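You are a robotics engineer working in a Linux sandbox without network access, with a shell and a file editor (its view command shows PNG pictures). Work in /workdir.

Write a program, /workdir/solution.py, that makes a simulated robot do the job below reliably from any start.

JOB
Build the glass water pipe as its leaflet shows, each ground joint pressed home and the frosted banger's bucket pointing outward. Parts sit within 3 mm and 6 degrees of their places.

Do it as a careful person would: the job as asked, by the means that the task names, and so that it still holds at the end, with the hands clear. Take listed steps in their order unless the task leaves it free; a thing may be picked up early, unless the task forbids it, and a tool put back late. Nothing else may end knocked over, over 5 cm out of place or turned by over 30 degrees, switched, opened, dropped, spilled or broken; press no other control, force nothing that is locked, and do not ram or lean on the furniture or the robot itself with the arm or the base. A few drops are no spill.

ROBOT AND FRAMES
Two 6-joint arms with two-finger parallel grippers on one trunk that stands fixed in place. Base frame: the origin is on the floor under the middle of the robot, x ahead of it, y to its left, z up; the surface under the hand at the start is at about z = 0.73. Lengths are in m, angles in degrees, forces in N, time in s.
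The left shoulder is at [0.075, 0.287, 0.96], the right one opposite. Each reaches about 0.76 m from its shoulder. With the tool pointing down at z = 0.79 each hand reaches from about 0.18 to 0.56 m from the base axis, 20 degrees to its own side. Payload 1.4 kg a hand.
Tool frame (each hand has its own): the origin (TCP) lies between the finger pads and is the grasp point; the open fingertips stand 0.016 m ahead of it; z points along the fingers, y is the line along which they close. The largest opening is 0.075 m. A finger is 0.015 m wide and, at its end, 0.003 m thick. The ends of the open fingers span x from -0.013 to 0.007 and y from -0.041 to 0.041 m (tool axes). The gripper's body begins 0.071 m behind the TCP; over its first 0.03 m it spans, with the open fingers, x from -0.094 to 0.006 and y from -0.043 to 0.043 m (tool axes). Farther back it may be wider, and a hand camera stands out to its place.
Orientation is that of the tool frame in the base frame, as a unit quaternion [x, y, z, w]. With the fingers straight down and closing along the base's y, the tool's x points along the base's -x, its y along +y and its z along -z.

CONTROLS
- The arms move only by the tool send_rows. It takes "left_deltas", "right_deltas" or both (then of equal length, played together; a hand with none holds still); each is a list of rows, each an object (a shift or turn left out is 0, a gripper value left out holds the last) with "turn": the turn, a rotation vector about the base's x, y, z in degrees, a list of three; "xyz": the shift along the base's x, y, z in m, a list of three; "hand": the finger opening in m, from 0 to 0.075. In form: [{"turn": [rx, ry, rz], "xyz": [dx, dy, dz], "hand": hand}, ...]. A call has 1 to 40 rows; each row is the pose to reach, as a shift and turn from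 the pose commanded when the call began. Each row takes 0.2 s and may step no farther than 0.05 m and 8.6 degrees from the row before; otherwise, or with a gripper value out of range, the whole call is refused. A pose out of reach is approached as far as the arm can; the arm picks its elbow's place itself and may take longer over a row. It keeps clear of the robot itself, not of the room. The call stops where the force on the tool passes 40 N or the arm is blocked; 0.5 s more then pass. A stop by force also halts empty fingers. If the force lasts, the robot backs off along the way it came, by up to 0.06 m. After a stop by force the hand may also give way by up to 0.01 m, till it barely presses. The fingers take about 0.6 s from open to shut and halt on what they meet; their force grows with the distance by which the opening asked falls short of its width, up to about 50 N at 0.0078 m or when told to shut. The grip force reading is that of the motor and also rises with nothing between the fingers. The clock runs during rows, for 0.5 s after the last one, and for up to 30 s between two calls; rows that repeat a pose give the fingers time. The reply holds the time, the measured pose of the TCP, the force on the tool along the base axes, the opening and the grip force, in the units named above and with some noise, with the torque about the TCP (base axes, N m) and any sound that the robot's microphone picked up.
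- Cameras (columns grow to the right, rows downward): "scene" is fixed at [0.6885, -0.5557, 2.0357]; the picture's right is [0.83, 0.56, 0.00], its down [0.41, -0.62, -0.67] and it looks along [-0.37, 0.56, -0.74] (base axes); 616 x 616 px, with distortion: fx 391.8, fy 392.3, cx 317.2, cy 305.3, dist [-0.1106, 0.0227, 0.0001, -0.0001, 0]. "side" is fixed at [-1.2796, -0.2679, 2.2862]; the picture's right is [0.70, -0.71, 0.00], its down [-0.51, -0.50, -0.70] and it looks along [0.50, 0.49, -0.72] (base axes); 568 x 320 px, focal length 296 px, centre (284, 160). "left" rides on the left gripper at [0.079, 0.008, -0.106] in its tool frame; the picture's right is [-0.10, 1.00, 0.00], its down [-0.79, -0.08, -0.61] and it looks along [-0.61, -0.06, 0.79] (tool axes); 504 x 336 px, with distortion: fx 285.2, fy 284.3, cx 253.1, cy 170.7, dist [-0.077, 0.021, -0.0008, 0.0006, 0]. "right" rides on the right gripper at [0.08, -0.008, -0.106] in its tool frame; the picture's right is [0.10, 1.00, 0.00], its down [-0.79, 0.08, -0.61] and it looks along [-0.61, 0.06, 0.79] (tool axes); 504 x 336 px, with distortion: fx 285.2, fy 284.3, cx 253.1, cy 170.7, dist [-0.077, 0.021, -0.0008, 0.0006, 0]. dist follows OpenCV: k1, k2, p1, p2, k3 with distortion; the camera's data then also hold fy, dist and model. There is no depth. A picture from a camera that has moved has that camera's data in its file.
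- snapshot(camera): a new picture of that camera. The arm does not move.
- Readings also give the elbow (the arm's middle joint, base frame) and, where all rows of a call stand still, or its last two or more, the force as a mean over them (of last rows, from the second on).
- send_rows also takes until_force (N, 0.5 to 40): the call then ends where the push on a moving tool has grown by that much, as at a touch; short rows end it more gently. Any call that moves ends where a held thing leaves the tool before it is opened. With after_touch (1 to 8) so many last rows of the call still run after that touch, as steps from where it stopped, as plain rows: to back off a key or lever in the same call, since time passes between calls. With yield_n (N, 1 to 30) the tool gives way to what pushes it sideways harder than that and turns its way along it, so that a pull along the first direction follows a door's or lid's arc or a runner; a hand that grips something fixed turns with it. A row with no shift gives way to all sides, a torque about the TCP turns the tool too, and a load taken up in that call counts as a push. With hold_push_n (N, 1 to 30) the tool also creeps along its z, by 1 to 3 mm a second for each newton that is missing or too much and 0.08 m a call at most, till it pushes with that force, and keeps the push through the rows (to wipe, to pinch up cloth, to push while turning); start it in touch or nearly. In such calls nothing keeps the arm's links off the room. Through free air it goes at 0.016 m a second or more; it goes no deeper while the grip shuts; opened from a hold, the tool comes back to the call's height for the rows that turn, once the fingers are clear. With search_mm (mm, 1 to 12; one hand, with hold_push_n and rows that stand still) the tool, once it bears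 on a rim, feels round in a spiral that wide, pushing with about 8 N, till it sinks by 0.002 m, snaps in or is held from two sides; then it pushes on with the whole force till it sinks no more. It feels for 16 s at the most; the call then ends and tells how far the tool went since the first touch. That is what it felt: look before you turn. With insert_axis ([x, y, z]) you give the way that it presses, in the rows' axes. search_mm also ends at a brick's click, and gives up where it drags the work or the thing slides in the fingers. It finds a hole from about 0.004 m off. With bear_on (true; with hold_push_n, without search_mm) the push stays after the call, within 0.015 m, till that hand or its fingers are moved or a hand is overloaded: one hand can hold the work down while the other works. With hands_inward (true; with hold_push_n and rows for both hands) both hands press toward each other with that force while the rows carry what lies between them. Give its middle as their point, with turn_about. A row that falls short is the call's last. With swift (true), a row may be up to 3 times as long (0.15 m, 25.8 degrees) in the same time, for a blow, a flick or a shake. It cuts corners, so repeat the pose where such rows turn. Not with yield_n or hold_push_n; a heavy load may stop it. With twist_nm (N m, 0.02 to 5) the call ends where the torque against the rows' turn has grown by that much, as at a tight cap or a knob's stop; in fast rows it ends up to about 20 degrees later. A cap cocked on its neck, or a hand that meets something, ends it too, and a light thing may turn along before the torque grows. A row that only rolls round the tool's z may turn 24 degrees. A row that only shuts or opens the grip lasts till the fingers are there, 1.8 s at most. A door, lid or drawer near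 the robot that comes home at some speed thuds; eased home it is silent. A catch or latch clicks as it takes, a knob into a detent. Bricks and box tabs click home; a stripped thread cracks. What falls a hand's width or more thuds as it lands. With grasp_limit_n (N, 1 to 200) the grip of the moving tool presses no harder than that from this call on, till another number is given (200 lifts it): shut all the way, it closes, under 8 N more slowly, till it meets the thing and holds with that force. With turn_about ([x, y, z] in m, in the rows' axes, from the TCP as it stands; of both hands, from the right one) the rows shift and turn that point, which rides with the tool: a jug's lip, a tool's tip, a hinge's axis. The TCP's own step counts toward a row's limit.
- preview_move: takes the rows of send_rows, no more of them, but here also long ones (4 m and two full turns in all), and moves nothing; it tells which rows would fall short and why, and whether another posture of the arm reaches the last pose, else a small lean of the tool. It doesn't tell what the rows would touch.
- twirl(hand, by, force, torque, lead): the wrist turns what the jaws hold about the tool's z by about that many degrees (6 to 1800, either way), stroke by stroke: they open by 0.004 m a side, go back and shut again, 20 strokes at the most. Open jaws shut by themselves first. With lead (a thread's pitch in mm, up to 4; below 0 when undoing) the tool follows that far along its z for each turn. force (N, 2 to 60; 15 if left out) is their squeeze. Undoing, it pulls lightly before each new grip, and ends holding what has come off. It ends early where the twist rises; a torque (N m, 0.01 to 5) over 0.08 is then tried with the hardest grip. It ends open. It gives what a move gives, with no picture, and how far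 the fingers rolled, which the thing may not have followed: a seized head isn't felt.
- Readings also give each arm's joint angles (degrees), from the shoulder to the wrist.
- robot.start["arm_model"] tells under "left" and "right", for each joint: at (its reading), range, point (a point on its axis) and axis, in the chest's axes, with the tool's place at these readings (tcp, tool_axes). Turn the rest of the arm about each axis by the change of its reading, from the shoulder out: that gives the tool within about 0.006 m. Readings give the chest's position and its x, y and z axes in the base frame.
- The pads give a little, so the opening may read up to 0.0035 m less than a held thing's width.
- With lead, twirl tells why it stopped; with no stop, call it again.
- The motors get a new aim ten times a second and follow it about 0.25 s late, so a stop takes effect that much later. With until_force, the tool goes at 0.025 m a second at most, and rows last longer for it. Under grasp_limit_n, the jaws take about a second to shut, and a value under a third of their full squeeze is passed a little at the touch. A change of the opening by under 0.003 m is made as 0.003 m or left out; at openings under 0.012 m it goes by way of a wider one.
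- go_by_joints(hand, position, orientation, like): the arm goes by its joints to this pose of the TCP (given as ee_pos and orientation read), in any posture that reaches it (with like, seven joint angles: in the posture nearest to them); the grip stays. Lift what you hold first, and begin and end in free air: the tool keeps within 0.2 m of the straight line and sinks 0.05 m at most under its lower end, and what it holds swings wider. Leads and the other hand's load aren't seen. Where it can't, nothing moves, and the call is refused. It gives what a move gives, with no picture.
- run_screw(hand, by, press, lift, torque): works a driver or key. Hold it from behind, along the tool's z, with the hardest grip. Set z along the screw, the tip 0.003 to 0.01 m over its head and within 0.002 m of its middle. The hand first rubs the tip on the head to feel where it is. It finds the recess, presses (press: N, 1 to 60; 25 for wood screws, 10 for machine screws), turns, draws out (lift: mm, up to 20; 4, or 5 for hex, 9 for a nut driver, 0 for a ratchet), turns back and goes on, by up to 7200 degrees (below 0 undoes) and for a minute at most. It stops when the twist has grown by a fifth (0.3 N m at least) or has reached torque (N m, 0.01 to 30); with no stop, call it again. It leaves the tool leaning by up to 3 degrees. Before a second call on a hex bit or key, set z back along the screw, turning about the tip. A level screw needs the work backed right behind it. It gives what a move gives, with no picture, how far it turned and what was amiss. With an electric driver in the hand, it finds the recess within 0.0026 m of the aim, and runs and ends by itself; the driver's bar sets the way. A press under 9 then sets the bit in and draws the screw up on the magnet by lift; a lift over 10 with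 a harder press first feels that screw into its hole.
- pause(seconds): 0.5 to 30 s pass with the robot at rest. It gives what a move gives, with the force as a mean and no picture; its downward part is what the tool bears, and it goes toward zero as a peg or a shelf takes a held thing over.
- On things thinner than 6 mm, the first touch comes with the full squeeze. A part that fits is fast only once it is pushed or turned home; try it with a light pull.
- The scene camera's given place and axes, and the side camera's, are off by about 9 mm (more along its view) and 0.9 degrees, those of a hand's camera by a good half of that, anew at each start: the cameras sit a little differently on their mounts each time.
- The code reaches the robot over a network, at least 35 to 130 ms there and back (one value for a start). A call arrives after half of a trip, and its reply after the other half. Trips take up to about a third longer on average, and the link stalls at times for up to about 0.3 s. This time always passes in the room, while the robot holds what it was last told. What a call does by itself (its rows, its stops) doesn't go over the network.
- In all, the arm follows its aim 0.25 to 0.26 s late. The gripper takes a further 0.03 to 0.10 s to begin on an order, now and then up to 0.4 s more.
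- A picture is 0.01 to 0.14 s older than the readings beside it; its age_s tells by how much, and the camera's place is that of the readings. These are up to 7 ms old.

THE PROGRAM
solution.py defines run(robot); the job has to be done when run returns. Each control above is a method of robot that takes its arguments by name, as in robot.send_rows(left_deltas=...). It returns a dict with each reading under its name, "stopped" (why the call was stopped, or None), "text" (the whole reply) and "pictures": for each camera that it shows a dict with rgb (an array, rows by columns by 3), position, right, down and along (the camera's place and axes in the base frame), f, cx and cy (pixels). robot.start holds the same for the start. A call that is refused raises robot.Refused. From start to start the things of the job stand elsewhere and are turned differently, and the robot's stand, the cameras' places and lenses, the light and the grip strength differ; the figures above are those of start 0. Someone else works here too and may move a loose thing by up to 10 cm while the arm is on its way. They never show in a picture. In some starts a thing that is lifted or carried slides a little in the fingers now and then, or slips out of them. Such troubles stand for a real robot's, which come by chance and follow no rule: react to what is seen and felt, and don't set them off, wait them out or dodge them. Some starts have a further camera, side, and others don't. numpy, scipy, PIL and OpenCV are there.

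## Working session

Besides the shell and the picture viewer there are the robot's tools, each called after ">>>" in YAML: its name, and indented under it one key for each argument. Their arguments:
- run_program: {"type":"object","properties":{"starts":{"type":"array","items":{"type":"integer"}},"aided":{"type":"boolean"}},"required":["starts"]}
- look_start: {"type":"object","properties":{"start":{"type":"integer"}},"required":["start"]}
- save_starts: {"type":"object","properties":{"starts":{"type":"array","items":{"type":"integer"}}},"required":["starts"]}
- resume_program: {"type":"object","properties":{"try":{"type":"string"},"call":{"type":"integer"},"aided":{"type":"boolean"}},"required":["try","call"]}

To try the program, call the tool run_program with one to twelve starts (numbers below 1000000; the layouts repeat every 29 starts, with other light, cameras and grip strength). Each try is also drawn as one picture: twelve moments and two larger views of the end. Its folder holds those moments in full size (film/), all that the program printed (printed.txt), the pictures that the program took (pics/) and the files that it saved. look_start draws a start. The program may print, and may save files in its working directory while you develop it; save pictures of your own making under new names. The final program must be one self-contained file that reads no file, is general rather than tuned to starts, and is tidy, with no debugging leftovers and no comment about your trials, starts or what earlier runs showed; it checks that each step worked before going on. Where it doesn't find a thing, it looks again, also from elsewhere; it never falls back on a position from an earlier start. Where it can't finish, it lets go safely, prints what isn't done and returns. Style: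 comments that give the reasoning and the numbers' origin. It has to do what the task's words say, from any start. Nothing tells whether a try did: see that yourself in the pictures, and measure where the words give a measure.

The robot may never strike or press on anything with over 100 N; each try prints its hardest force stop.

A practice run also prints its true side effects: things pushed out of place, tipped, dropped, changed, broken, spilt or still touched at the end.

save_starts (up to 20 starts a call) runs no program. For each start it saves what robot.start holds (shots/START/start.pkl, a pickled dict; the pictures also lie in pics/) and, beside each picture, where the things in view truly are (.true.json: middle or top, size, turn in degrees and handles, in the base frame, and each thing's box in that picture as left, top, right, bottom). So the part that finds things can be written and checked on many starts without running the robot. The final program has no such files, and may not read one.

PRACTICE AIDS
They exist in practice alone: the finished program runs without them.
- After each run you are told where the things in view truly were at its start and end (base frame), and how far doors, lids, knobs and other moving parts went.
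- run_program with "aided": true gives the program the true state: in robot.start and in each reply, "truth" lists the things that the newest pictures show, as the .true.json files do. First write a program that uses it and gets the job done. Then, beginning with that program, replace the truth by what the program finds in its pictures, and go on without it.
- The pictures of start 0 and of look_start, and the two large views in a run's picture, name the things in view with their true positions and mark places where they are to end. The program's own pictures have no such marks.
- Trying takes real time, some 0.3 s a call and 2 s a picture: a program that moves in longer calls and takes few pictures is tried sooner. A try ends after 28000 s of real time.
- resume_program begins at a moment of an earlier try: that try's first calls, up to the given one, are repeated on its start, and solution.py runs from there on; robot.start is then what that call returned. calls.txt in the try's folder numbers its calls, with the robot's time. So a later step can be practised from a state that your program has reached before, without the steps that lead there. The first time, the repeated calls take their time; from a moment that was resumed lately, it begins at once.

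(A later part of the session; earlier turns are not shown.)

```bash
cd /workdir; cat >> t_d.py <<'E'
    if n in('banger liner','second diffuser','frosted banger','reclaim catcher'):
        print('   ',P.next_move(p),[(a.name,np.isfinite(x[0]).sum(),np.isnan(x[0]).sum()) for a,x in W.items()],len(P.resting_places(p)))
        pl,on=P.stopovers(p,W);print(np.round(on[::6],1),np.round(angle_between(pl[::6,:3,2],UP)/DEG))
        print(sorted(set(pitch[(m>-9)&(W[w.arms[-1]][0]>-9)].astype(int).tolist())))
E
export OMP_NUM_THREADS=1; python3 t_d.py | grep -A4 -E "^(banger|second|frosted|reclaim)"
```

```text
reclaim catcher 434 pitch -135.0 125.0 seatable -65.0 85.0 rests [(90, 0), (0, 13), (180, 17)]
    pickable [-115, -105, -95, -85, 55, 65, 75, 85, 95, 105, 115, 125]
    <devload.Move object at 0x7f8643780f50> [('left', np.int64(222), np.int64(0)), ('right', np.int64(254), np.int64(0))] 292
[5.  5.  5.  4.9 4.9 4.9 4.9 4.9 4.9 4.9] [0. 0. 0. 0. 0. 0. 0. 0. 0. 0.]
[55, 65, 75]
--
frosted banger 3226 pitch -135.0 125.0 seatable -65.0 75.0 rests [(108, 32), (108, 32), (90, 7), (90, 7), (148, 1), (148, 1), (112, -8), (112, -8), (41, -9), (41, -9), (90, -41), (90, -41), (24, 10), (24, 10), (90, -8), (90, -8)]
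    pickable [-135, -125, -115, -105, -95, -85, -75, 75, 85, 95, 105, 115, 125]
    None [('left', np.int64(109), np.int64(0)), ('right', np.int64(687), np.int64(0))] 194
[-9. -9. -9. -9. -9. -9. -9. -9. -9. -9.] [108. 108. 108. 108. 108. 108. 108. 108. 108. 108.]
[]
--
second diffuser 288 pitch -125.0 125.0 seatable -65.0 85.0 rests [(99, 0), (0, 30), (180, 12)]
    pickable [-115, -105, 65, 75, 85, 95, 105, 115, 125]
    <devload.Move object at 0x7f8643770e20> [('left', np.int64(74), np.int64(0)), ('right', np.int64(67), np.int64(0))] 300
[4.5 4.5 4.5 4.5 4.5 4.5 4.5 4.5 4.5 4.5] [0. 0. 0. 0. 0. 0. 0. 0. 0. 0.]
[65, 75, 85]
banger liner 320 pitch -135.0 125.0 seatable -65.0 85.0 rests [(80, 0), (180, 41), (0, 26)]
    pickable [-105, -95, -85, -75, 45, 55, 65, 75, 85, 95, 105, 115]
    <devload.Move object at 0x7f8643ebbf20> [('left', np.int64(110), np.int64(0)), ('right', np.int64(188), np.int64(0))] 284
[4.3 4.3 4.3 4.3 4.3 4.3 4.3 4.3 4.3 4.3] [0. 0. 0. 0. 0. 0. 0. 0. 0. 0.]
[45, 55, 65, 75, 85]
```

```bash
cd /workdir; python3 - <<'E'
p='src/55_plan.py';s=open(p).read()
a=s.index('    def resting_places(');b=s.index('    @staticmethod\n    def steadiness')
s=s[:a]+'''    def resting_places(self, part, count=300):
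        """Stacks of poses for the part on the table with 25 mm to spare for rolling, one for each good rest: the
        steadiest, and upright if that is safe. The table begins 0.26 m in front of the base."""
        rests = rest_poses(part)
        for rest in [rests[0]] + [rest for rest in rests[1:] if rest[2, 2] > 0.9 and self.steadiness(part, rest) > 20 * DEG]:
            spots = self.world.base.pose[:3, 3] + self.random.uniform((-0.18, -0.42, 0), (0.06, 0.42, 0), (3 * count, 3))
            poses = upright(spots, self.random.uniform(-np.pi, np.pi, len(spots))) @ rest
            points = carry(poses, part.skin)
            room = np.min([clearance_from(body.solids, body.pose, points.reshape(-1, 3)).reshape(points.shape[:2]).min(1)
                           for body in self.world.known_bodies() if body is not part], 0)
            yield poses[room > 0.025][:count]

'''+s[b:]
a=s.index('    def stopovers(');b=s.index('    def next_move(')
s=s[:a]+'''    def stopovers(self, part, worths):
        """The places on the table from which the part is best taken to its seat, with that move's merit."""
        grips, chosen = self.grips[part.name], []
        for places in self.resting_places(part):
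            onward = np.full(len(places), -9.0)
            for arm, (worth, _) in worths.items():
                few = self.spread_out(grips.poses, worth, 14)
                if len(few):
                    merit = self.rate(arm, part, places, grips.poses[few], grips.widths[few], LIFT)[0]
                    onward = np.maximum(onward, (merit + worth[few]).max(1))
            best = np.argsort(-onward)[:50]
            chosen.append((places[best], onward[best]))
        return map(np.concatenate, zip(*chosen))

'''+s[b:]
s=s.replace('''        places, onward = np.r_[places, self.resting_places(part, 100)], np.r_[onward, np.zeros(100)]
''','''        places = np.concatenate([places, *self.resting_places(part, 100)])
        onward = np.r_[np.maximum(onward, 0), np.zeros(len(places) - len(onward))]
''').replace('np.maximum(onward[:len(places)], 0)','onward')
open(p,'w').write(s)
E
export OMP_NUM_THREADS=1; python3 t_plan.py 0  "reclaim catcher" "round bowl" "banger liner" "second diffuser" "long downstem" "bubble cap" "green chamber" "straight mouthpiece" "bowl lid"; cat net/v0.log
```

```text
reclaim catcher at [ 0.56 -0.44] head -97: [2.8s right 3.0 yaw -80 pitch -15 -> yaw 64 pitch -5 tilt 89] [2.1s right 3.9 yaw 64 pitch -35 -> yaw 44 pitch 54 seat]
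reclaim catcher at [ 0.32 -0.14] head -165: [1.9s left 3.5 yaw -165 pitch -15 -> yaw -29 pitch 74 seat]
reclaim catcher at [ 0.3  -0.21] head -127: [2.9s right 3.4 yaw 52 pitch 5 -> yaw 64 pitch 5 tilt 89] [2.0s left 4.0 yaw -115 pitch -35 -> yaw -44 pitch 54 seat]
round bowl at [0.58 0.35] head -125: [0.8s left 3.6 yaw 54 pitch 37 -> yaw 90 pitch -35 seat]
round bowl at [0.4  0.42] head -23: [0.8s left 3.6 yaw -23 pitch -17 -> yaw -29 pitch 54 seat]
round bowl at [0.55 0.18] head -135: [2.3s left 3.1 yaw 27 pitch -19 -> yaw -57 pitch -12 tilt 72] [0.9s right 4.2 yaw 122 pitch -17 -> yaw 44 pitch 54 seat]
banger liner at [ 0.37 -0.4 ] head 162: [13.3s right 2.7 yaw -17 pitch -4 -> yaw 73 pitch -4 tilt 80] [1.1s left 3.5 yaw -106 pitch -25 -> yaw -44 pitch 54 seat]
banger liner at [ 0.54 -0.37] head 18: [13.3s right 2.7 yaw 18 pitch 4 -> yaw -60 pitch 4 tilt 80] [1.1s right 3.7 yaw -60 pitch -35 -> yaw 30 pitch 44 seat]
banger liner at [ 0.33 -0.11] head 131: [1.2s right 3.4 yaw 131 pitch -25 -> yaw 14 pitch 54 seat]
second diffuser at [ 0.59 -0.41] head -97: [13.7s right 1.1 yaw -76 pitch -20 -> yaw 59 pitch 84 seat]
second diffuser at [ 0.56 -0.1 ] head -15: NONE
second diffuser at [ 0.31 -0.1 ] head -39: [16.6s right 2.1 yaw -39 pitch -13 -> yaw 74 pitch 84 seat]
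long downstem at [0.52 0.27] head 83: NONE
long downstem at [0.52 0.43] head 95: [2.1s left 3.2 yaw -84 pitch 9 -> yaw -70 pitch 9 tilt 84] [1.3s right 3.9 yaw 109 pitch -29 -> yaw 44 pitch 54 seat]
long downstem at [0.55 0.18] head 44: [2.1s left 3.1 yaw 44 pitch 10 -> yaw -58 pitch 10 tilt 84] [1.4s left 3.9 yaw -58 pitch -19 -> yaw 14 pitch 64 seat]
bubble cap at [ 0.4  -0.12] head 15: [1.6s left 0.5 yaw -164 pitch -26 -> yaw -167 pitch -29 tilt 108] [2.2s left 2.6 yaw 52 pitch -23 -> yaw -44 pitch 84 seat]
bubble cap at [ 0.55 -0.3 ] head -61: [1.6s right 0.9 yaw -33 pitch -27 -> yaw -14 pitch 84 seat]
bubble cap at [ 0.59 -0.4 ] head -48: [1.5s right 0.8 yaw -42 pitch 15 -> yaw 112 pitch 6 tilt 108] [2.2s right 2.8 yaw 112 pitch -43 -> yaw 59 pitch 64 seat]
green chamber at [0.25 0.24] head 154: [2.7s left 3.5 yaw -25 pitch -15 -> yaw -53 pitch -15 tilt 89] [1.8s right 4.1 yaw 126 pitch -25 -> yaw 44 pitch 64 seat]
green chamber at [0.4  0.45] head -80: [1.8s left 3.9 yaw -80 pitch -25 -> yaw -14 pitch 64 seat]
green chamber at [0.58 0.22] head 65: [1.7s left 3.3 yaw 41 pitch -21 -> yaw 0 pitch 74 seat]
straight mouthpiece at [ 0.56 -0.36] head 50: [1.3s right 3.4 yaw 50 pitch 25 -> yaw 83 pitch 25 tilt 89] [0.5s right 4.0 yaw 83 pitch -14 -> yaw 44 pitch 74 seat]
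straight mouthpiece at [ 0.44 -0.42] head -6: [0.4s right 3.8 yaw -6 pitch -4 -> yaw 0 pitch 84 seat]
straight mouthpiece at [ 0.46 -0.45] head -81: [0.4s right 3.9 yaw -81 pitch -14 -> yaw 44 pitch 74 seat]
bowl lid at [0.58 0.31] head -11: [0.1s left 4.0 yaw 3 pitch 14 -> yaw -30 pitch 14 seat]
bowl lid at [0.54 0.27] head -158: [0.1s left 4.0 yaw -8 pitch 15 -> yaw -30 pitch 14 seat]
bowl lid at [0.5  0.43] head -80: [0.1s left 4.0 yaw 9 pitch 15 -> yaw -30 pitch 14 seat]
params 72615 pictures 543 46
0.02 481 loss 1.5815 688 341 896 128 225 651 443 681 258 830 363 558 337 175 409
0.12 2971 loss 0.6286 947 606 923 578 610 707 813 840 602 873 532 762 660 677 434
0.22 5332 loss 0.5119 927 693 931 560 688 779 871 239 432 893 652 855 771 777 590
0.32 7641 loss 0.4707 950 848 928 571 719 808 905 896 810 877 670 838 843 711 608
0.42 9841 loss 0.4406 948 822 928 574 703 802 865 893 780 890 676 870 839 635 619
```

```bash
cd /workdir; python3 - <<'E'
p='src/55_plan.py';s=open(p).read()
a=s.index('    def resting_places(');b=s.index('            points = carry(poses, part.skin)\n            room = np.min')
s=s[:a]+'''    def resting_places(self, part):
        """Stacks of poses for the part on the table with 25 mm to spare for rolling: in its steadiest rest and, on a wide
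        foot, so nearly upright that it will right itself. The table begins 0.26 m in front of the base."""
        rests = [(rest_poses(part)[0], 300)]
        lean = self.steadiness(part, frame()) - 12 * DEG
        if lean > 8 * DEG:
            for axes in (np.eye(3), turn((0, lean, 0))):
                rests.append((frame(-(part.skin @ axes[2]).min() * UP, axes), 40))
        for rest, count in rests:
            count = 40 if rest[2, 2] > 0.9 else count
            spots = self.world.base.pose[:3, 3] + self.random.uniform((-0.18, -0.42, 0), (0.06, 0.42, 0), (4 * count, 3))
            poses = upright(spots, self.random.uniform(-np.pi, np.pi, len(spots))) @ rest
'''+s[b:]
s=s.replace('''        rests = [(rest_poses(part)[0], 300)]
        lean = self.steadiness(part, frame()) - 12 * DEG
        if lean > 8 * DEG:
            for axes in (np.eye(3), turn((0, lean, 0))):
                rests.append((frame(-(part.skin @ axes[2]).min() * UP, axes), 40))
        for rest, count in rests:
            count = 40 if rest[2, 2] > 0.9 else count
''','''        rests, lean = [rest_poses(part)[0]], self.steadiness(part, frame()) - 12 * DEG
        if lean > 8 * DEG:
            rests += [frame(-(part.skin @ axes[2]).min() * UP, axes) for axes in (np.eye(3), turn((0, lean, 0)))]
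        for rest in rests:
            count = 30 if rest[2, 2] > 0.9 else 300
''')
s=s.replace('*self.resting_places(part, 100)]','*self.resting_places(part)]')
open(p,'w').write(s)

p='src/50_world.py';s=open(p).read()
s=s.replace('''        """The share of the body's outline that the views show within 2 pixels; low where little of it is in view."""
        shown = [np.zeros(5, bool)]
        for view in views:
            _, pixels, normals, looks, _ = self.outlines(view, [body])''','''        """The share of the outline of the body, and of all that it bears, which the views show within 2 pixels.
        It is low, too, where little of that is in view."""
        shown, family = [np.zeros(5, bool)], [each for each in self.bodies.values() if not each.lost and each.rides_on(body)]
        for view in views:
            _, pixels, normals, looks, _ = self.outlines(view, family)''')
s=s.replace('''    def sensitivity(self, size):
        """How the body moves''','''    def rides_on(self, body):
        return self is body or isinstance(self.parent, Body) and self.parent.rides_on(body)

    def sensitivity(self, size):
        """How the body moves''')
open(p,'w').write(s)

p='src/65_eyes.py';s=open(p).read()
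s=s.replace('''        return view.rays(camera, centres[1 + np.argsort(-stats[1:, cv2.CC_STAT_AREA])[:3]] * 2 + 0.5)''','''        rays = view.rays(camera, centres[1 + np.argsort(-stats[1:, cv2.CC_STAT_AREA])] * 2 + 0.5)
        x, y, _ = (camera[:3, 3] + rays * (TABLE_Z + body.middle[2] - camera[2, 3]) / np.minimum(rays[:, 2:], -0.01)).T
        return rays[(x > 0.12) & (x < 1) & (abs(y) < BENCH_HALF_WIDTH)][:3]''')
s=s.replace('if 0.15 < spot[0] < 0.95 and abs(spot[1]) < 0.75 and (on_rack or not level):','if on_rack or not level:')
s=s.replace('''        saved, results = world.save(), []
        for value, pose in found[:5 if body.name in SEATS else 1]:
''','''        saved, results = world.save(), []
        for pose in [pose for _, pose in found[:5 if body.name in SEATS else 1]] + ([] if body.lost else [body.pose]):
''')
open(p,'w').write(s)

p='src/70_task.py';s=open(p).read()
a=s.index('    def expect(');b=s.index('    # ---- handling')
s=s[:a]+'''    def expect(self, part, views):
        """Check that the views show the part, which may have moved a little with its rack or by itself."""
        support = part if part.parent is None else self.world.base if self.world.in_socket(part) else part.parent
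        if self.world.agreement(views, part) < 0.7 and not self.eyes.confirm(support, views):
            support.missed = True
        elif not self.eyes.confirm(part, views):
            part.missed = True
        if part.lost:
            raise Setback("it is not where it was")

'''+s[b:]
s=s.replace('''                self.expect(parent, self.watch(part, cameras))
''','''                self.eyes.confirm(self.world.base, self.watch(part, cameras))
''').replace('''        arm, (parent, _, depth) = part.parent, SEATS[part.name]
        parent, depth, offset = self.world.bodies[parent], depth * MM, np.zeros(3)
''','''        arm, depth, offset = part.parent, SEATS[part.name][2] * MM, np.zeros(3)
''')
a=s.index('    def join(');b=s.index("        self.press_home(part, move.goal, move.push)")
s=s[:a]+'''    def present(self, part, goal):
        """Hold the part 25 mm over its socket and bring the other hand's camera to watch from the side.
        Gives the arms whose cameras see the joint."""
        arm, world = part.parent, self.world
        parent, _, depth = SEATS[part.name]
        height = (depth * MM + 0.025) * UP
        for _ in range(3):
            self.go(arm, shifted(self.seat_for(part, goal), height) @ inverse(part.local))
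            if self.eyes.confirm(world.base, self.watch(part, [arm])):
                mouth = carry(world.seat(part), height - 0.02 * UP)
                watching = self.aim_at(self.other(arm), mouth, 0.19, unlike=[mouth - arm.camera[:3, 3], UP],
                                       ignore=[part, world.bodies[parent]],
                                       sweep=(0, -height, -height - BACK_OFF * arm.pose[:3, 2]))
                return self.arms if watching else [arm]
            self.park(arm)
            self.locate(world.base)
        raise Setback("the base is not where it was")

    def join(self, part, move, in_socket):
        arm, world, snaps = move.arm, self.world, self.hands.snaps
        parent, cameras = world.bodies[SEATS[part.name][0]], [arm]
        if not in_socket:
            cameras = self.present(part, move.goal)
            self.enter(part, move.goal, cameras)
'''+s[b:]
s=s.replace('self.join(part, move)\n','self.join(part, move, in_socket)\n')
open(p,'w').write(s)
E
export OMP_NUM_THREADS=1; python3 t_plan.py 0 "second diffuser" "first diffuser" "banger liner"; sleep 420; cat net/v0.log
```

```text
second diffuser at [ 0.56 -0.44] head -97: [4.9s right 1.2 yaw -76 pitch -20 -> yaw 59 pitch 84 seat]
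second diffuser at [ 0.32 -0.14] head -165: NONE
second diffuser at [ 0.3  -0.21] head -127: [4.7s right 1.3 yaw 60 pitch 28 -> yaw -80 pitch -57 tilt 17] [1.2s left 3.8 yaw -80 pitch 37 -> yaw -29 pitch 54 seat]
first diffuser at [0.58 0.35] head -125: NONE
first diffuser at [0.4  0.42] head -23: NONE
first diffuser at [0.55 0.18] head -135: NONE
banger liner at [ 0.37 -0.4 ] head 162: [4.4s right 2.8 yaw -17 pitch 25 -> yaw 29 pitch -41 tilt 14] [1.3s left 3.9 yaw -120 pitch 20 -> yaw -45 pitch 34 seat]
banger liner at [ 0.54 -0.37] head 18: [4.7s right 2.7 yaw 18 pitch 14 -> yaw 70 pitch 14 tilt 80] [1.0s right 3.5 yaw 70 pitch -25 -> yaw 14 pitch 54 seat]
banger liner at [ 0.33 -0.11] head 131: [1.1s right 3.4 yaw 131 pitch -25 -> yaw 14 pitch 54 seat]
params 72615 pictures 543 46
0.02 481 loss 1.5815 688 341 896 128 225 651 443 681 258 830 363 558 337 175 409
0.12 2971 loss 0.6286 947 606 923 578 610 707 813 840 602 873 532 762 660 677 434
0.22 5332 loss 0.5119 927 693 931 560 688 779 871 239 432 893 652 855 771 777 590
0.32 7641 loss 0.4707 950 848 928 571 719 808 905 896 810 877 670 838 843 711 608
0.42 9841 loss 0.4406 948 822 928 574 703 802 865 893 780 890 676 870 839 635 619
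0.52 12116 loss 0.4063 957 880 939 587 762 907 885 918 820 897 693 859 867 805 772
0.62 14474 loss 0.3807 968 876 945 691 791 807 858 918 872 893 670 897 872 770 786
0.72 16898 loss 0.3528 978 898 959 774 815 911 914 917 888 902 727 911 917 831 755
```

```bash
cd /workdir; export OMP_NUM_THREADS=1; python3 export.py net/v0.pkl.part; python3 t_survey.py runs/014_* runs/015_*; cat net/v0.log | tail -3
```

```text
73560
014_start1 11.6s off [-3. -3.]  | long downstem [ 5  0 -2  3] ag0.76 LOST small ash catcher | round bowl [14 -4 -1  7] ag0.53 | second diffuser [-4  2  3] ag0.84
014_start5 14.5s off [3. 9.]  | long downstem [-3  0  0 -1] ag0.52 | short downstem [-6 -2  0 -3] ag0.81 | first diffuser [-6 -2  2] ag0.89 LOST second diffuser | blue chamber(slot) [7 1 0] ag0.83 | green chamber(slot) [-7  1  0] ag0.89 | straight mouthpiece(slot) [6 2 0] ag0.74 | frosted banger [  7  14 -25 -18 -62] ag0.30 | leaflet [-5  7  0 -1] ag0.40
015_start29 7.0s off [ 3. -1.]  | first diffuser [-8  4  1] ag0.80 LOST second diffuser | reclaim catcher [-3  1 -1  0] ag0.91
015_start33 5.9s off [-1. -3.]  | short downstem [4 1 1 2] ag0.90 | first diffuser [2 0 1] ag0.90 | second diffuser [-5  1  2] ag0.88
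015_start35 3.5s off [-3. -1.]  | small ash catcher [ 9 -2 -8 23] ag0.36 LOST first diffuser LOST second diffuser
015_start36 6.6s off [4. 1.]  | long downstem [-1  0  1  1] ag0.95 | short downstem [-1  1  2  0] ag0.93 | first diffuser [-1 -1  3] ag0.82
015_start40 7.6s off [ 1. -2.]  LOST long downstem | short downstem [ 0  1 -1  2] ag0.87 LOST first diffuser LOST second diffuser | leaflet [-8  2  0  0] ag0.40
015_start41 8.3s off [-1. -3.]  | short downstem [1 1 1 0] ag0.95 | first diffuser [-2  0  2] ag0.83 LOST second diffuser
015_start42 7.0s off [ 1. -5.]  | long downstem [ 2 -1  0] ag0.92 LOST first diffuser
015_start43 15.3s off [-1.  4.]  | long downstem [  1   3 -26] ag0.39 | small ash catcher [  4 481  -8] ag0.31 | short downstem [  4   1 -24] ag0.40 | round bowl [ -2   4 -21] ag0.59 LOST bowl lid | first diffuser [2 1 3] ag0.82 LOST second diffuser | green chamber [-3  1  4] ag0.83 | reclaim catcher [ 1  2  0 -2] ag0.81 | frosted banger [  17 -464  -28  -20  -66] ag0.47 | left rack [36  7  0  1] ag0.51
015_start44 8.1s off [1. 7.]  | long downstem [-2 -2  0 -2] ag0.80 LOST second diffuser | reclaim catcher [ 4 -2  0  1] ag0.93 LOST banger liner
015_start48 8.1s off [-1.  9.]  | small ash catcher(slot) [-7  1  0] ag0.48 | round bowl(slot) [-7 -1  0] ag0.36 | bowl lid(slot) [-7 -3  0] ag0.30 LOST first diffuser LOST second diffuser | blue chamber(slot) [8 3 0] ag0.72 | green chamber(slot) [-8  0  0] ag0.30 | straight mouthpiece(slot) [7 3 0] ag0.65 | reclaim catcher [ 3 -3 -1  1] ag0.76 | bubble cap(slot) [7 0 0] ag0.72 | left rack [-7 -1  0  1] ag0.52 | right rack [7 1 0 2] ag0.75
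015_start50 9.2s off [2. 9.]  | long downstem(slot) [-6  1  0] ag0.73 | small ash catcher(slot) [-7  1  0] ag0.67 | short downstem [-4  4  1  2] ag0.77 | round bowl(slot) [-8 -1  0] ag0.67 | bowl lid(slot) [-7 -2  0] ag0.71 | first diffuser [-8 -4  6] ag0.86 LOST second diffuser | blue chamber(slot) [9 2 0] ag0.84 | green chamber(slot) [-9  1  0] ag0.63 | straight mouthpiece(slot) [7 2 0] ag0.89 | frosted banger(slot) [6 0 0 3] ag0.81 | bubble cap(slot) [ 7 -2  0] ag0.77 | left rack [-8 -1  0  1] ag0.73 | right rack [7 0 0 2] ag0.84
015_start51 10.6s off [ 9. -4.]  | long downstem [2 0 2] ag0.71 | short downstem [ 0  0  0 -1] ag0.88 | first diffuser [-5  3  4] ag0.80 LOST second diffuser
0.52 12116 loss 0.4063 957 880 939 587 762 907 885 918 820 897 693 859 867 805 772
0.62 14474 loss 0.3807 968 876 945 691 791 807 858 918 872 893 670 897 872 770 786
0.72 16898 loss 0.3528 978 898 959 774 815 911 914 917 888 902 727 911 917 831 755
```

```bash
cd /workdir; export OMP_NUM_THREADS=1; python3 t_survey.py runs/015_start43
```

```text
015_start43 15.6s off [-1.  4.]  | long downstem [  1   3 -26] ag0.39 | small ash catcher [  4 481  -8] ag0.31 | short downstem [  4   1 -24] ag0.40 | round bowl [ -2   4 -21] ag0.59 LOST bowl lid | first diffuser [2 1 3] ag0.82 LOST second diffuser | green chamber [-3  1  4] ag0.83 | reclaim catcher [ 1  2  0 -2] ag0.81 | frosted banger [  17 -464  -28  -20  -66] ag0.47 | left rack [36  7  0  1] ag0.51
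```

View /tmp/a.png

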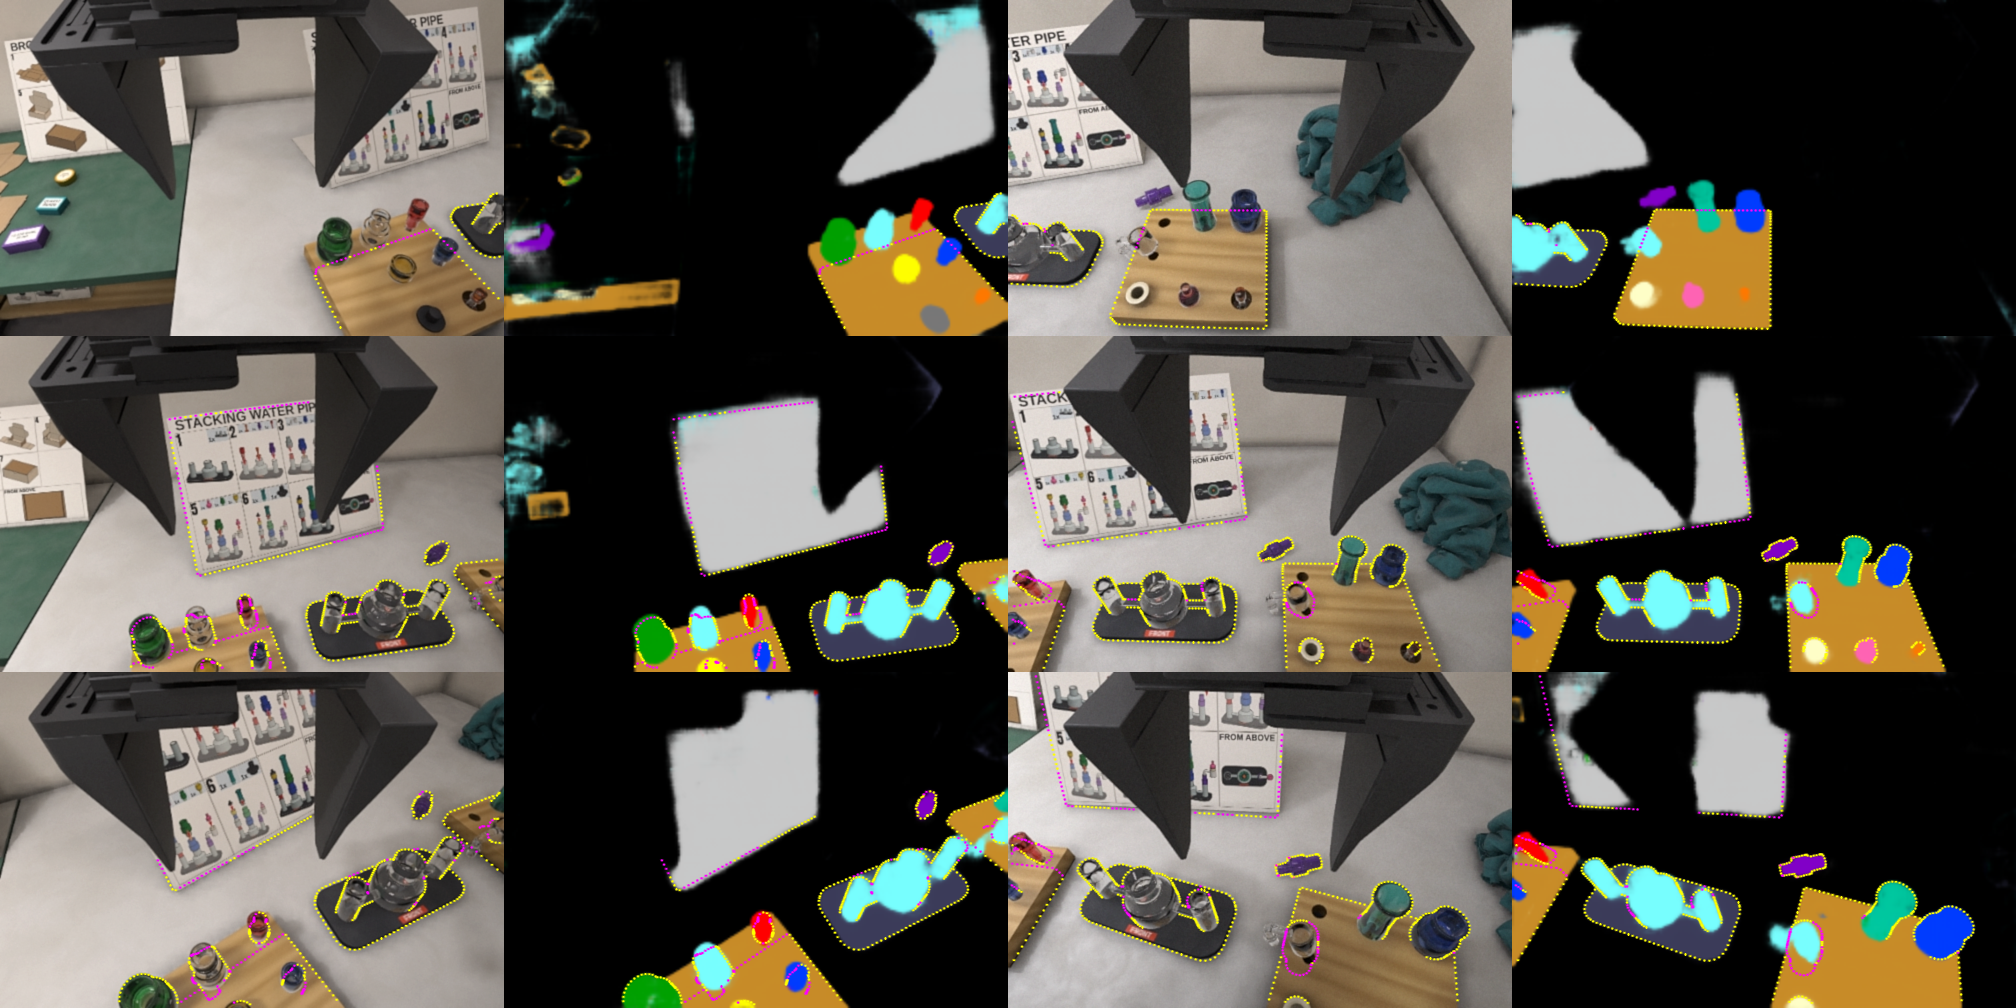

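```bash
cd /workdir; python3 - <<'E'
p='src/52_view.py';s=open(p).read()
s=s.replace('''        self.chances = segment(self.rgb)
''','''        self.chances = segment(self.rgb)
        self.clutter = self.chances[CLEAR:].sum(0)  # any of the parts
''')
s=s.replace('''        places = steps[:-1]''','''        # Where a rack or the plate gives way to a part, it is only hidden and does not end.
        ends &= ~np.isin(looks, (BAMBOO, PLATE))[:, None] | (sample(self.clutter, (spots[:, 1:] - 0.5) / 2) < 0.25)
        places = steps[:-1]''')
open(p,'w').write(s)
p='src/65_eyes.py';s=open(p).read()
s=s.replace('''        for owner, solid, pose in world.screens(view.arm):
            if owner is not body:
                hit''','''        if body.solids is RACK:
            self.depth[sample(view.clutter, (pixels[None] - 0.5) / 2)[0] > 0.5] = 0
        for owner, solid, pose in world.screens(view.arm):
            if owner is not body:
                hit''')
s=s.replace('part.pose) < 0.55]','part.pose) < 0.3]')
s=s.replace('suits=lambda pose: True):','least=0.55):').replace('if suits(poses[k])]','if self.suits(body, poses[k])]').replace('value > 0.5:','value > least:').replace('return value > 0.5','return value > least')
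s=s.replace('''    @staticmethod
    def climb''','''    def suits(self, body, pose):
        """The racks look alike, and are told apart by their side."""
        return all(side * pose[1, 3] > 0.05 for side, rack in self.world.racks.items() if rack is body)

    @staticmethod
    def climb''')
s=s.replace('''def frozen(views):
    """The views with their cameras fixed where they stand now, for use after the arms have moved on."""
    for view in views:
        view.arm = copy.copy(view.arm)
    return views
''','''def frozen(views):
    """The views with their cameras fixed where they stand now, for use after the arms have moved on."""
    for view in views:
        view.arm = copy.copy(view.arm)
    return views
''')
s=s.replace('''    def windows(self''','''    def revise(self, older):
        """Give older views the benefit of what has been learnt about the arms' lasting errors since."""
        for view in older:
            view.arm.restore(np.r_[self.world.arms[view.arm.side].errors[:18], view.arm.errors[18:]], 0)

    def windows(self''')
s=s.replace('''    def fill_racks(''','''    def find_fixtures(self, views, older):
        """Find the base and the racks, or find them anew where they fit badly."""
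        for body in (self.world.base, *self.world.racks.values()):
            # Until both cameras have seen the base, they disagree by centimetres, so each is taken alone.
            for chosen in [views] if older else [[view] for view in views]:
                if body.lost or older and self.world.agreement(views + older, body) < 0.6:
                    self.find(body, chosen, older)
                    self.update(views)
                    self.revise(older)

    def fill_racks(''')
open(p,'w').write(s)
p='src/70_task.py';s=open(p).read()
a=s.index('SURVEY = ');b=s.index('GRIP_FORCE')
s=s[:a]+'''SURVEY = [((0.27, 0.18, 1.07), 0, 15), ((0.26, 0.42, 1.04), 0, 12), ((0.28, 0.28, 1.04), 0, -7),
          ((0.36, 0.20, 1.00), -17, 3), ((0.34, 0.44, 1.00), 10, -10), ((0.45, 0.30, 1.00), -25, -5),
          ((0.25, 0.13, 1.00), -15, -15), ((0.45, 0.42, 0.98), -40, 0)]
'''+s[b:]
a=s.index('            # Until both cameras');b=s.index('            older += frozen(views)')
s=s[:a]+'''            eyes.revise(older)
            eyes.find_fixtures(views, older)
            if count >= 2:
                eyes.fill_racks([part for part in self.parts if part.lost and part not in self.home], views + older)
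                for body in [body for body in wanted if body.lost and body not in self.home]:
                    eyes.find(body, views + older, least=0.7 - 0.03 * count)
'''+s[b:]
s=s.replace('for (x, y, z), yaw, pitch in SURVEY:','for count, ((x, y, z), yaw, pitch) in enumerate(SURVEY):')
open(p,'w').write(s)
p='src/65_eyes.py';s=open(p).read()
a=s.index('    def find(self');b=s.index('    def find_fixtures')
s=s[:a]+'''    def find(self, body, views, least=0.55):
        """Search the views for the body, wherever it may rest. Tells whether a pose was at least this like them."""
        world, found, spots = self.world, [], []
        for view in views:
            for ray in self.blobs(body, view):
                for spot, poses in self.guesses(body, view.arm.camera[:3, 3], ray):
                    if self.suits(body, spot) and all(length(spot - other) > 0.25 * body.radius for other in spots):
                        spots.append(spot)
                        windows = self.windows(body, views, spot)
                        windows = sorted(windows, key=lambda window: -window.weight * window.chance.sum())[:3]
                        values = np.array([likeness(windows, pose) for pose in poses])
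                        found += [(values[k], poses[k], windows) for k in np.argsort(-values)[:8]]
        found.sort(key=lambda guess: -guess[0])
        found = [self.climb(body, windows, pose) for value, pose, windows in found[:10] if value > 0.6 * found[0][0] > 0.07]
        found.sort(key=lambda guess: -guess[0])
        saved, results = world.save(), []
        for pose in [pose for _, pose in found[:5 if body.name in SEATS else 1]] + ([] if body.lost else [body.pose]):
            world.put(body, None, pose, 5 * LYING if body.name in SEATS else 30 * STANDING)
            if body.solids is not LEAFLET:
                world.fit(views, [body])
            results.append((likeness(self.windows(body, views, body.centre), body.pose), world.save()))
            world.restore(saved)
        value, best = max(results, key=lambda result: result[0], default=(0, None))
        if value > least:
            world.restore(best)
            self.doubt(body, 1.5)
        return value > least

'''+s[b:]
s=s.replace('def suits(self, body, pose):','def suits(self, body, spot):').replace('side * pose[1, 3] > 0.05','side * spot[1] > 0.05')
s=s.replace('''for chosen in [views] if older else''','''for chosen in [views + older] if older else''').replace('self.find(body, chosen, older)','self.find(body, chosen)')
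open(p,'w').write(s)
p='src/70_task.py';s=open(p).read()
s=s.replace('self.eyes.find(body, views, older) or there','self.eyes.find(body, views + older) or there');open(p,'w').write(s)
E
cat > t_survey.py <<'E'
from devload import *
def survey(run,show=False):
    R=load(run);E=shots(R);w=World();allt=[t for e in E[:8] for t in e['r']['truth']];eyes=Eyes(w,None);old=[];t0=time.time();ims=[];msg=''
    for k in (1,0,2) if run<'016' else range(3):
        vs=[]
        for e in E[2*k:2*k+2]:
            for s,a in w.arms.items(): d=e['before']['arms'][s];a.opening=d['opening'];a.set_read(d['read'])
            v=view_of(w,e);w.age(v.arm);vs.append(v)
        eyes.update(vs);eyes.revise(old);eyes.find_fixtures(vs,old)
        parts=[w.bodies[n] for n in SEATS]
        if k==2:
            eyes.fill_racks([p for p in parts if p.lost],vs+old)
            for b in parts+[w.bodies['leaflet']]:
                if b.lost: eyes.find(b,vs+old,.6)
        old+=frozen(vs)
    if show: mont([overlay(w,v,S=1,seg=g) for v in old for g in(0,1)],4)
    A=np.array([b.pose[:2,3] for b in(w.base,*w.racks.values())]);B=np.array([truth_of(b,allt)['centre'][:2] for b in(w.base,*w.racks.values())])
    yaw=heading(B[1]-B[2])-heading(A[1]-A[2]);G=upright((*B.mean(0),0),yaw)@upright((*-A.mean(0),0))
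    for b in w.bodies.values():
        if b.lost: msg+=' LOST '+b.name;continue
        t=truth_of(b,allt)
        if t is None: continue
        m=truth_misfit(b,t,G@b.pose)*1e3
        if b.parent is None and b.name in SEATS or abs(m).max()>4: msg+=' | %s%s %s ag%.2f'%(b.name,'' if b.parent is None else '(slot)',np.round(m).astype(int),w.agreement(old,b))
    print(run,'%.1fs'%(time.time()-t0),'off',np.round((B-A).mean(0)*1e3),'%.1f'%(yaw/DEG),msg,flush=True)
for r in sys.argv[1:]: survey(os.path.basename(r),len(sys.argv)==2)
E
export OMP_NUM_THREADS=1; tail -n 2 net/v0.log; python3 export.py net/v0.pkl.part;  python3 t_survey.py runs/014_* runs/015_*; tail -n 2 net/v0.log
```

```text
0.72 16898 loss 0.3528 978 898 959 774 815 911 914 917 888 902 727 911 917 831 755
0.82 19160 loss 0.3229 974 917 966 741 816 937 902 936 904 918 768 922 916 825 844
73340
014_start1 6.2s off [-5. -6.] -0.9  LOST long downstem LOST small ash catcher | round bowl [ 2  1 -2  2] ag0.70
014_start5 11.0s off [1. 8.] 1.2  LOST long downstem | short downstem [1 0 1 2] ag0.89 LOST frosted banger | leaflet [-6 -3  0  0] ag0.52
015_start29 3.7s off [ 5. -1.] -0.6  | reclaim catcher [ 0  1 -1 -2] ag0.89
015_start33 3.5s off [2. 0.] -0.4  | short downstem [ 0 -2  3 -2] ag0.88
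015_start35 3.0s off [-2.  1.] -0.2  LOST small ash catcher
015_start36 4.9s off [5. 8.] 0.9  | long downstem [-1 -1  0  3] ag0.85 | short downstem [-1  0  2  0] ag0.92
015_start40 3.9s off [ 1. -4.] -1.1  LOST long downstem | short downstem [ 1 -1  2  3] ag0.92 | leaflet [-4 -2  0 -1] ag0.50
015_start41 3.1s off [-1.  2.] -0.1  | short downstem [0 1 1 0] ag0.94
015_start42 3.2s off [ 3. -0.] -0.2  | long downstem [ 0 -2  1] ag0.85
015_start43 7.6s off [-1.  0.] 0.7  | reclaim catcher [-2  1  1 -1] ag0.90 LOST frosted banger | leaflet [-2 -5  0  2] ag0.51
015_start44 5.0s off [1. 6.] 1.0  | long downstem [ 1 -1  1 -2] ag0.76 | reclaim catcher [1 0 0 1] ag0.94 LOST banger liner
015_start48 3.0s off [0. 7.] 1.5  | reclaim catcher [ 0  0 -1  0] ag0.84
015_start50 3.0s off [3. 7.] 1.2  | short downstem [1 0 0 3] ag0.92
015_start51 4.4s off [ 8. -3.] -0.7  | long downstem [ 0 -1  2] ag0.85 | short downstem [ 0 -1 -1 -3] ag0.83
0.72 16898 loss 0.3528 978 898 959 774 815 911 914 917 888 902 727 911 917 831 755
0.82 19160 loss 0.3229 974 917 966 741 816 937 902 936 904 918 768 922 916 825 844
```

```bash
cd /workdir; cat > loose1.py <<'E'
from devload import *
ims=[]
for f in sys.argv[1:]:
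    D=load(f);w=World();eyes=Eyes(w,None)
    for name in D[0]['loose']:
        b=w.bodies[name];tn=TRUE_NAME.get(name,name);groups=[]
        ts=[[t for t in e['truth'] if t['name']==tn] for e in D];last=None
        for k,e in enumerate(D):
            t=ts[k][0] if ts[k] else last or next(x[0] for x in ts if x);last=t
            if not groups or length(np.array(groups[-1][0]['centre'])-t['centre'])>.0018: groups.append((t,[]))
            groups[-1][1].append(k)
        for t,ks in groups:
            c=np.array(t['centre']);vs=[]
            for k in ks:
                e=D[k]
                if e['good']<60 or e['good']<.85*e['tot']: continue
                restore(w,e['state']);v=view_of(w,e,Bare);cam=v.arm.camera
                if v.inside(v.project(cam,c),30) and (c-cam[:3,3])@cam[:3,2]>.05:
                    r=unit(c-cam[:3,3])[None]
                    if all(first_hit([s],p,cam[:3,3],r)[0]>length(c-cam[:3,3]) for o,s,p in w.screens(v.arm) if o is not b): vs.append((length(c-cam[:3,3]),k))
            views=[]
            for _,k in sorted(vs)[:7]: restore(w,D[k]['state']);views+=frozen([view_of(w,D[k])])
            if len(views)<2: print(f,name,'few views',ks);continue
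            for a in w.arms.values(): a.set_read(PARK[a.side])
            w.covariance*=0;b.local=None;W=eyes.windows(b,views[:4],c)
            R=np.array([turn(UP*y)@turn(np.array([np.cos(d),np.sin(d),0])*t['tilt']*DEG) for y in np.arange(24)*15*DEG for d in ([0] if b.round else np.arange(8)*np.pi/4)])
            poses=frame(c-R@true_middle(b),R);vals=np.array([likeness(W,p) for p in poses]);res=[]
            for j in np.argsort(-vals)[:4]:
                w.put(b,None,poses[j],(.6,.6,.6,6,6,6));truth_update(w,[b],[t]);w.fit(views,[b]);res.append((likeness(W,b.pose),b.pose))
            val,pose=max(res,key=lambda r:r[0]);b.local=pose
            print(os.path.basename(f),name,len(ks),len(views),'like %.2f ag %.2f'%(val,w.agreement(views,b)),np.round(truth_misfit(b,t,pose)*1e3,1),'low %.1f'%((carry(pose,b.skin)[:,2].min()-TABLE_Z)*1e3),flush=True)
            for v in views[:2]: ims.append(cv2.resize(overlay(w,v,[b],S=4,crop=(v.project(v.arm.camera,c),int(min(150,b.radius*330/length(c-v.arm.camera[:3,3])))),spacing=4),(240,240),interpolation=cv2.INTER_AREA))
            for k in ks: D[k]['state']['bodies'][name]=(None,pose)
    pickle.dump(D,open(f,'wb'))
mont(ims,8)
E
export OMP_NUM_THREADS=1; tail -n 2 net/v0.log; ls net; python3 export.py net/v0.pkl* ; python3 loose1.py data/01[45]*
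```

```text
0.72 16898 loss 0.3528 978 898 959 774 815 911 914 917 888 902 727 911 917 831 755
0.82 19160 loss 0.3229 974 917 966 741 816 937 902 936 904 918 768 922 916 825 844
t.pkl
t.pkl.part
v0.log
v0.pkl.part
73340Traceback (most recent call last):
  File "/workdir/loose1.py", line 17, in <module>
    restore(w,e['state']);v=view_of(w,e,Bare);cam=v.arm.camera
                            ~~~~~~~^^^^^^^^^^
  File "/workdir/devload.py", line 39, in view_of
    c,p=pic(e);return (cls or View)(w.arms[1 if c=='left' else -1],p)
                      ~~~~~~~~~~~~~^^^^^^^^^^^^^^^^^^^^^^^^^^^^^^^^^^
  File "/workdir/devload.py", line 36, in __init__
    try: super().__init__(arm,picture)
         ~~~~~~~~~~~~~~~~^^^^^^^^^^^^^
  File "/tmp/lib_4333.py", line 768, in __init__
    self.clutter = self.chances[CLEAR:].sum(0)  # any of the parts
                   ~~~~~~~~~~~~^^^^^^^^
TypeError: 'NoneType' object is not subscriptable
```

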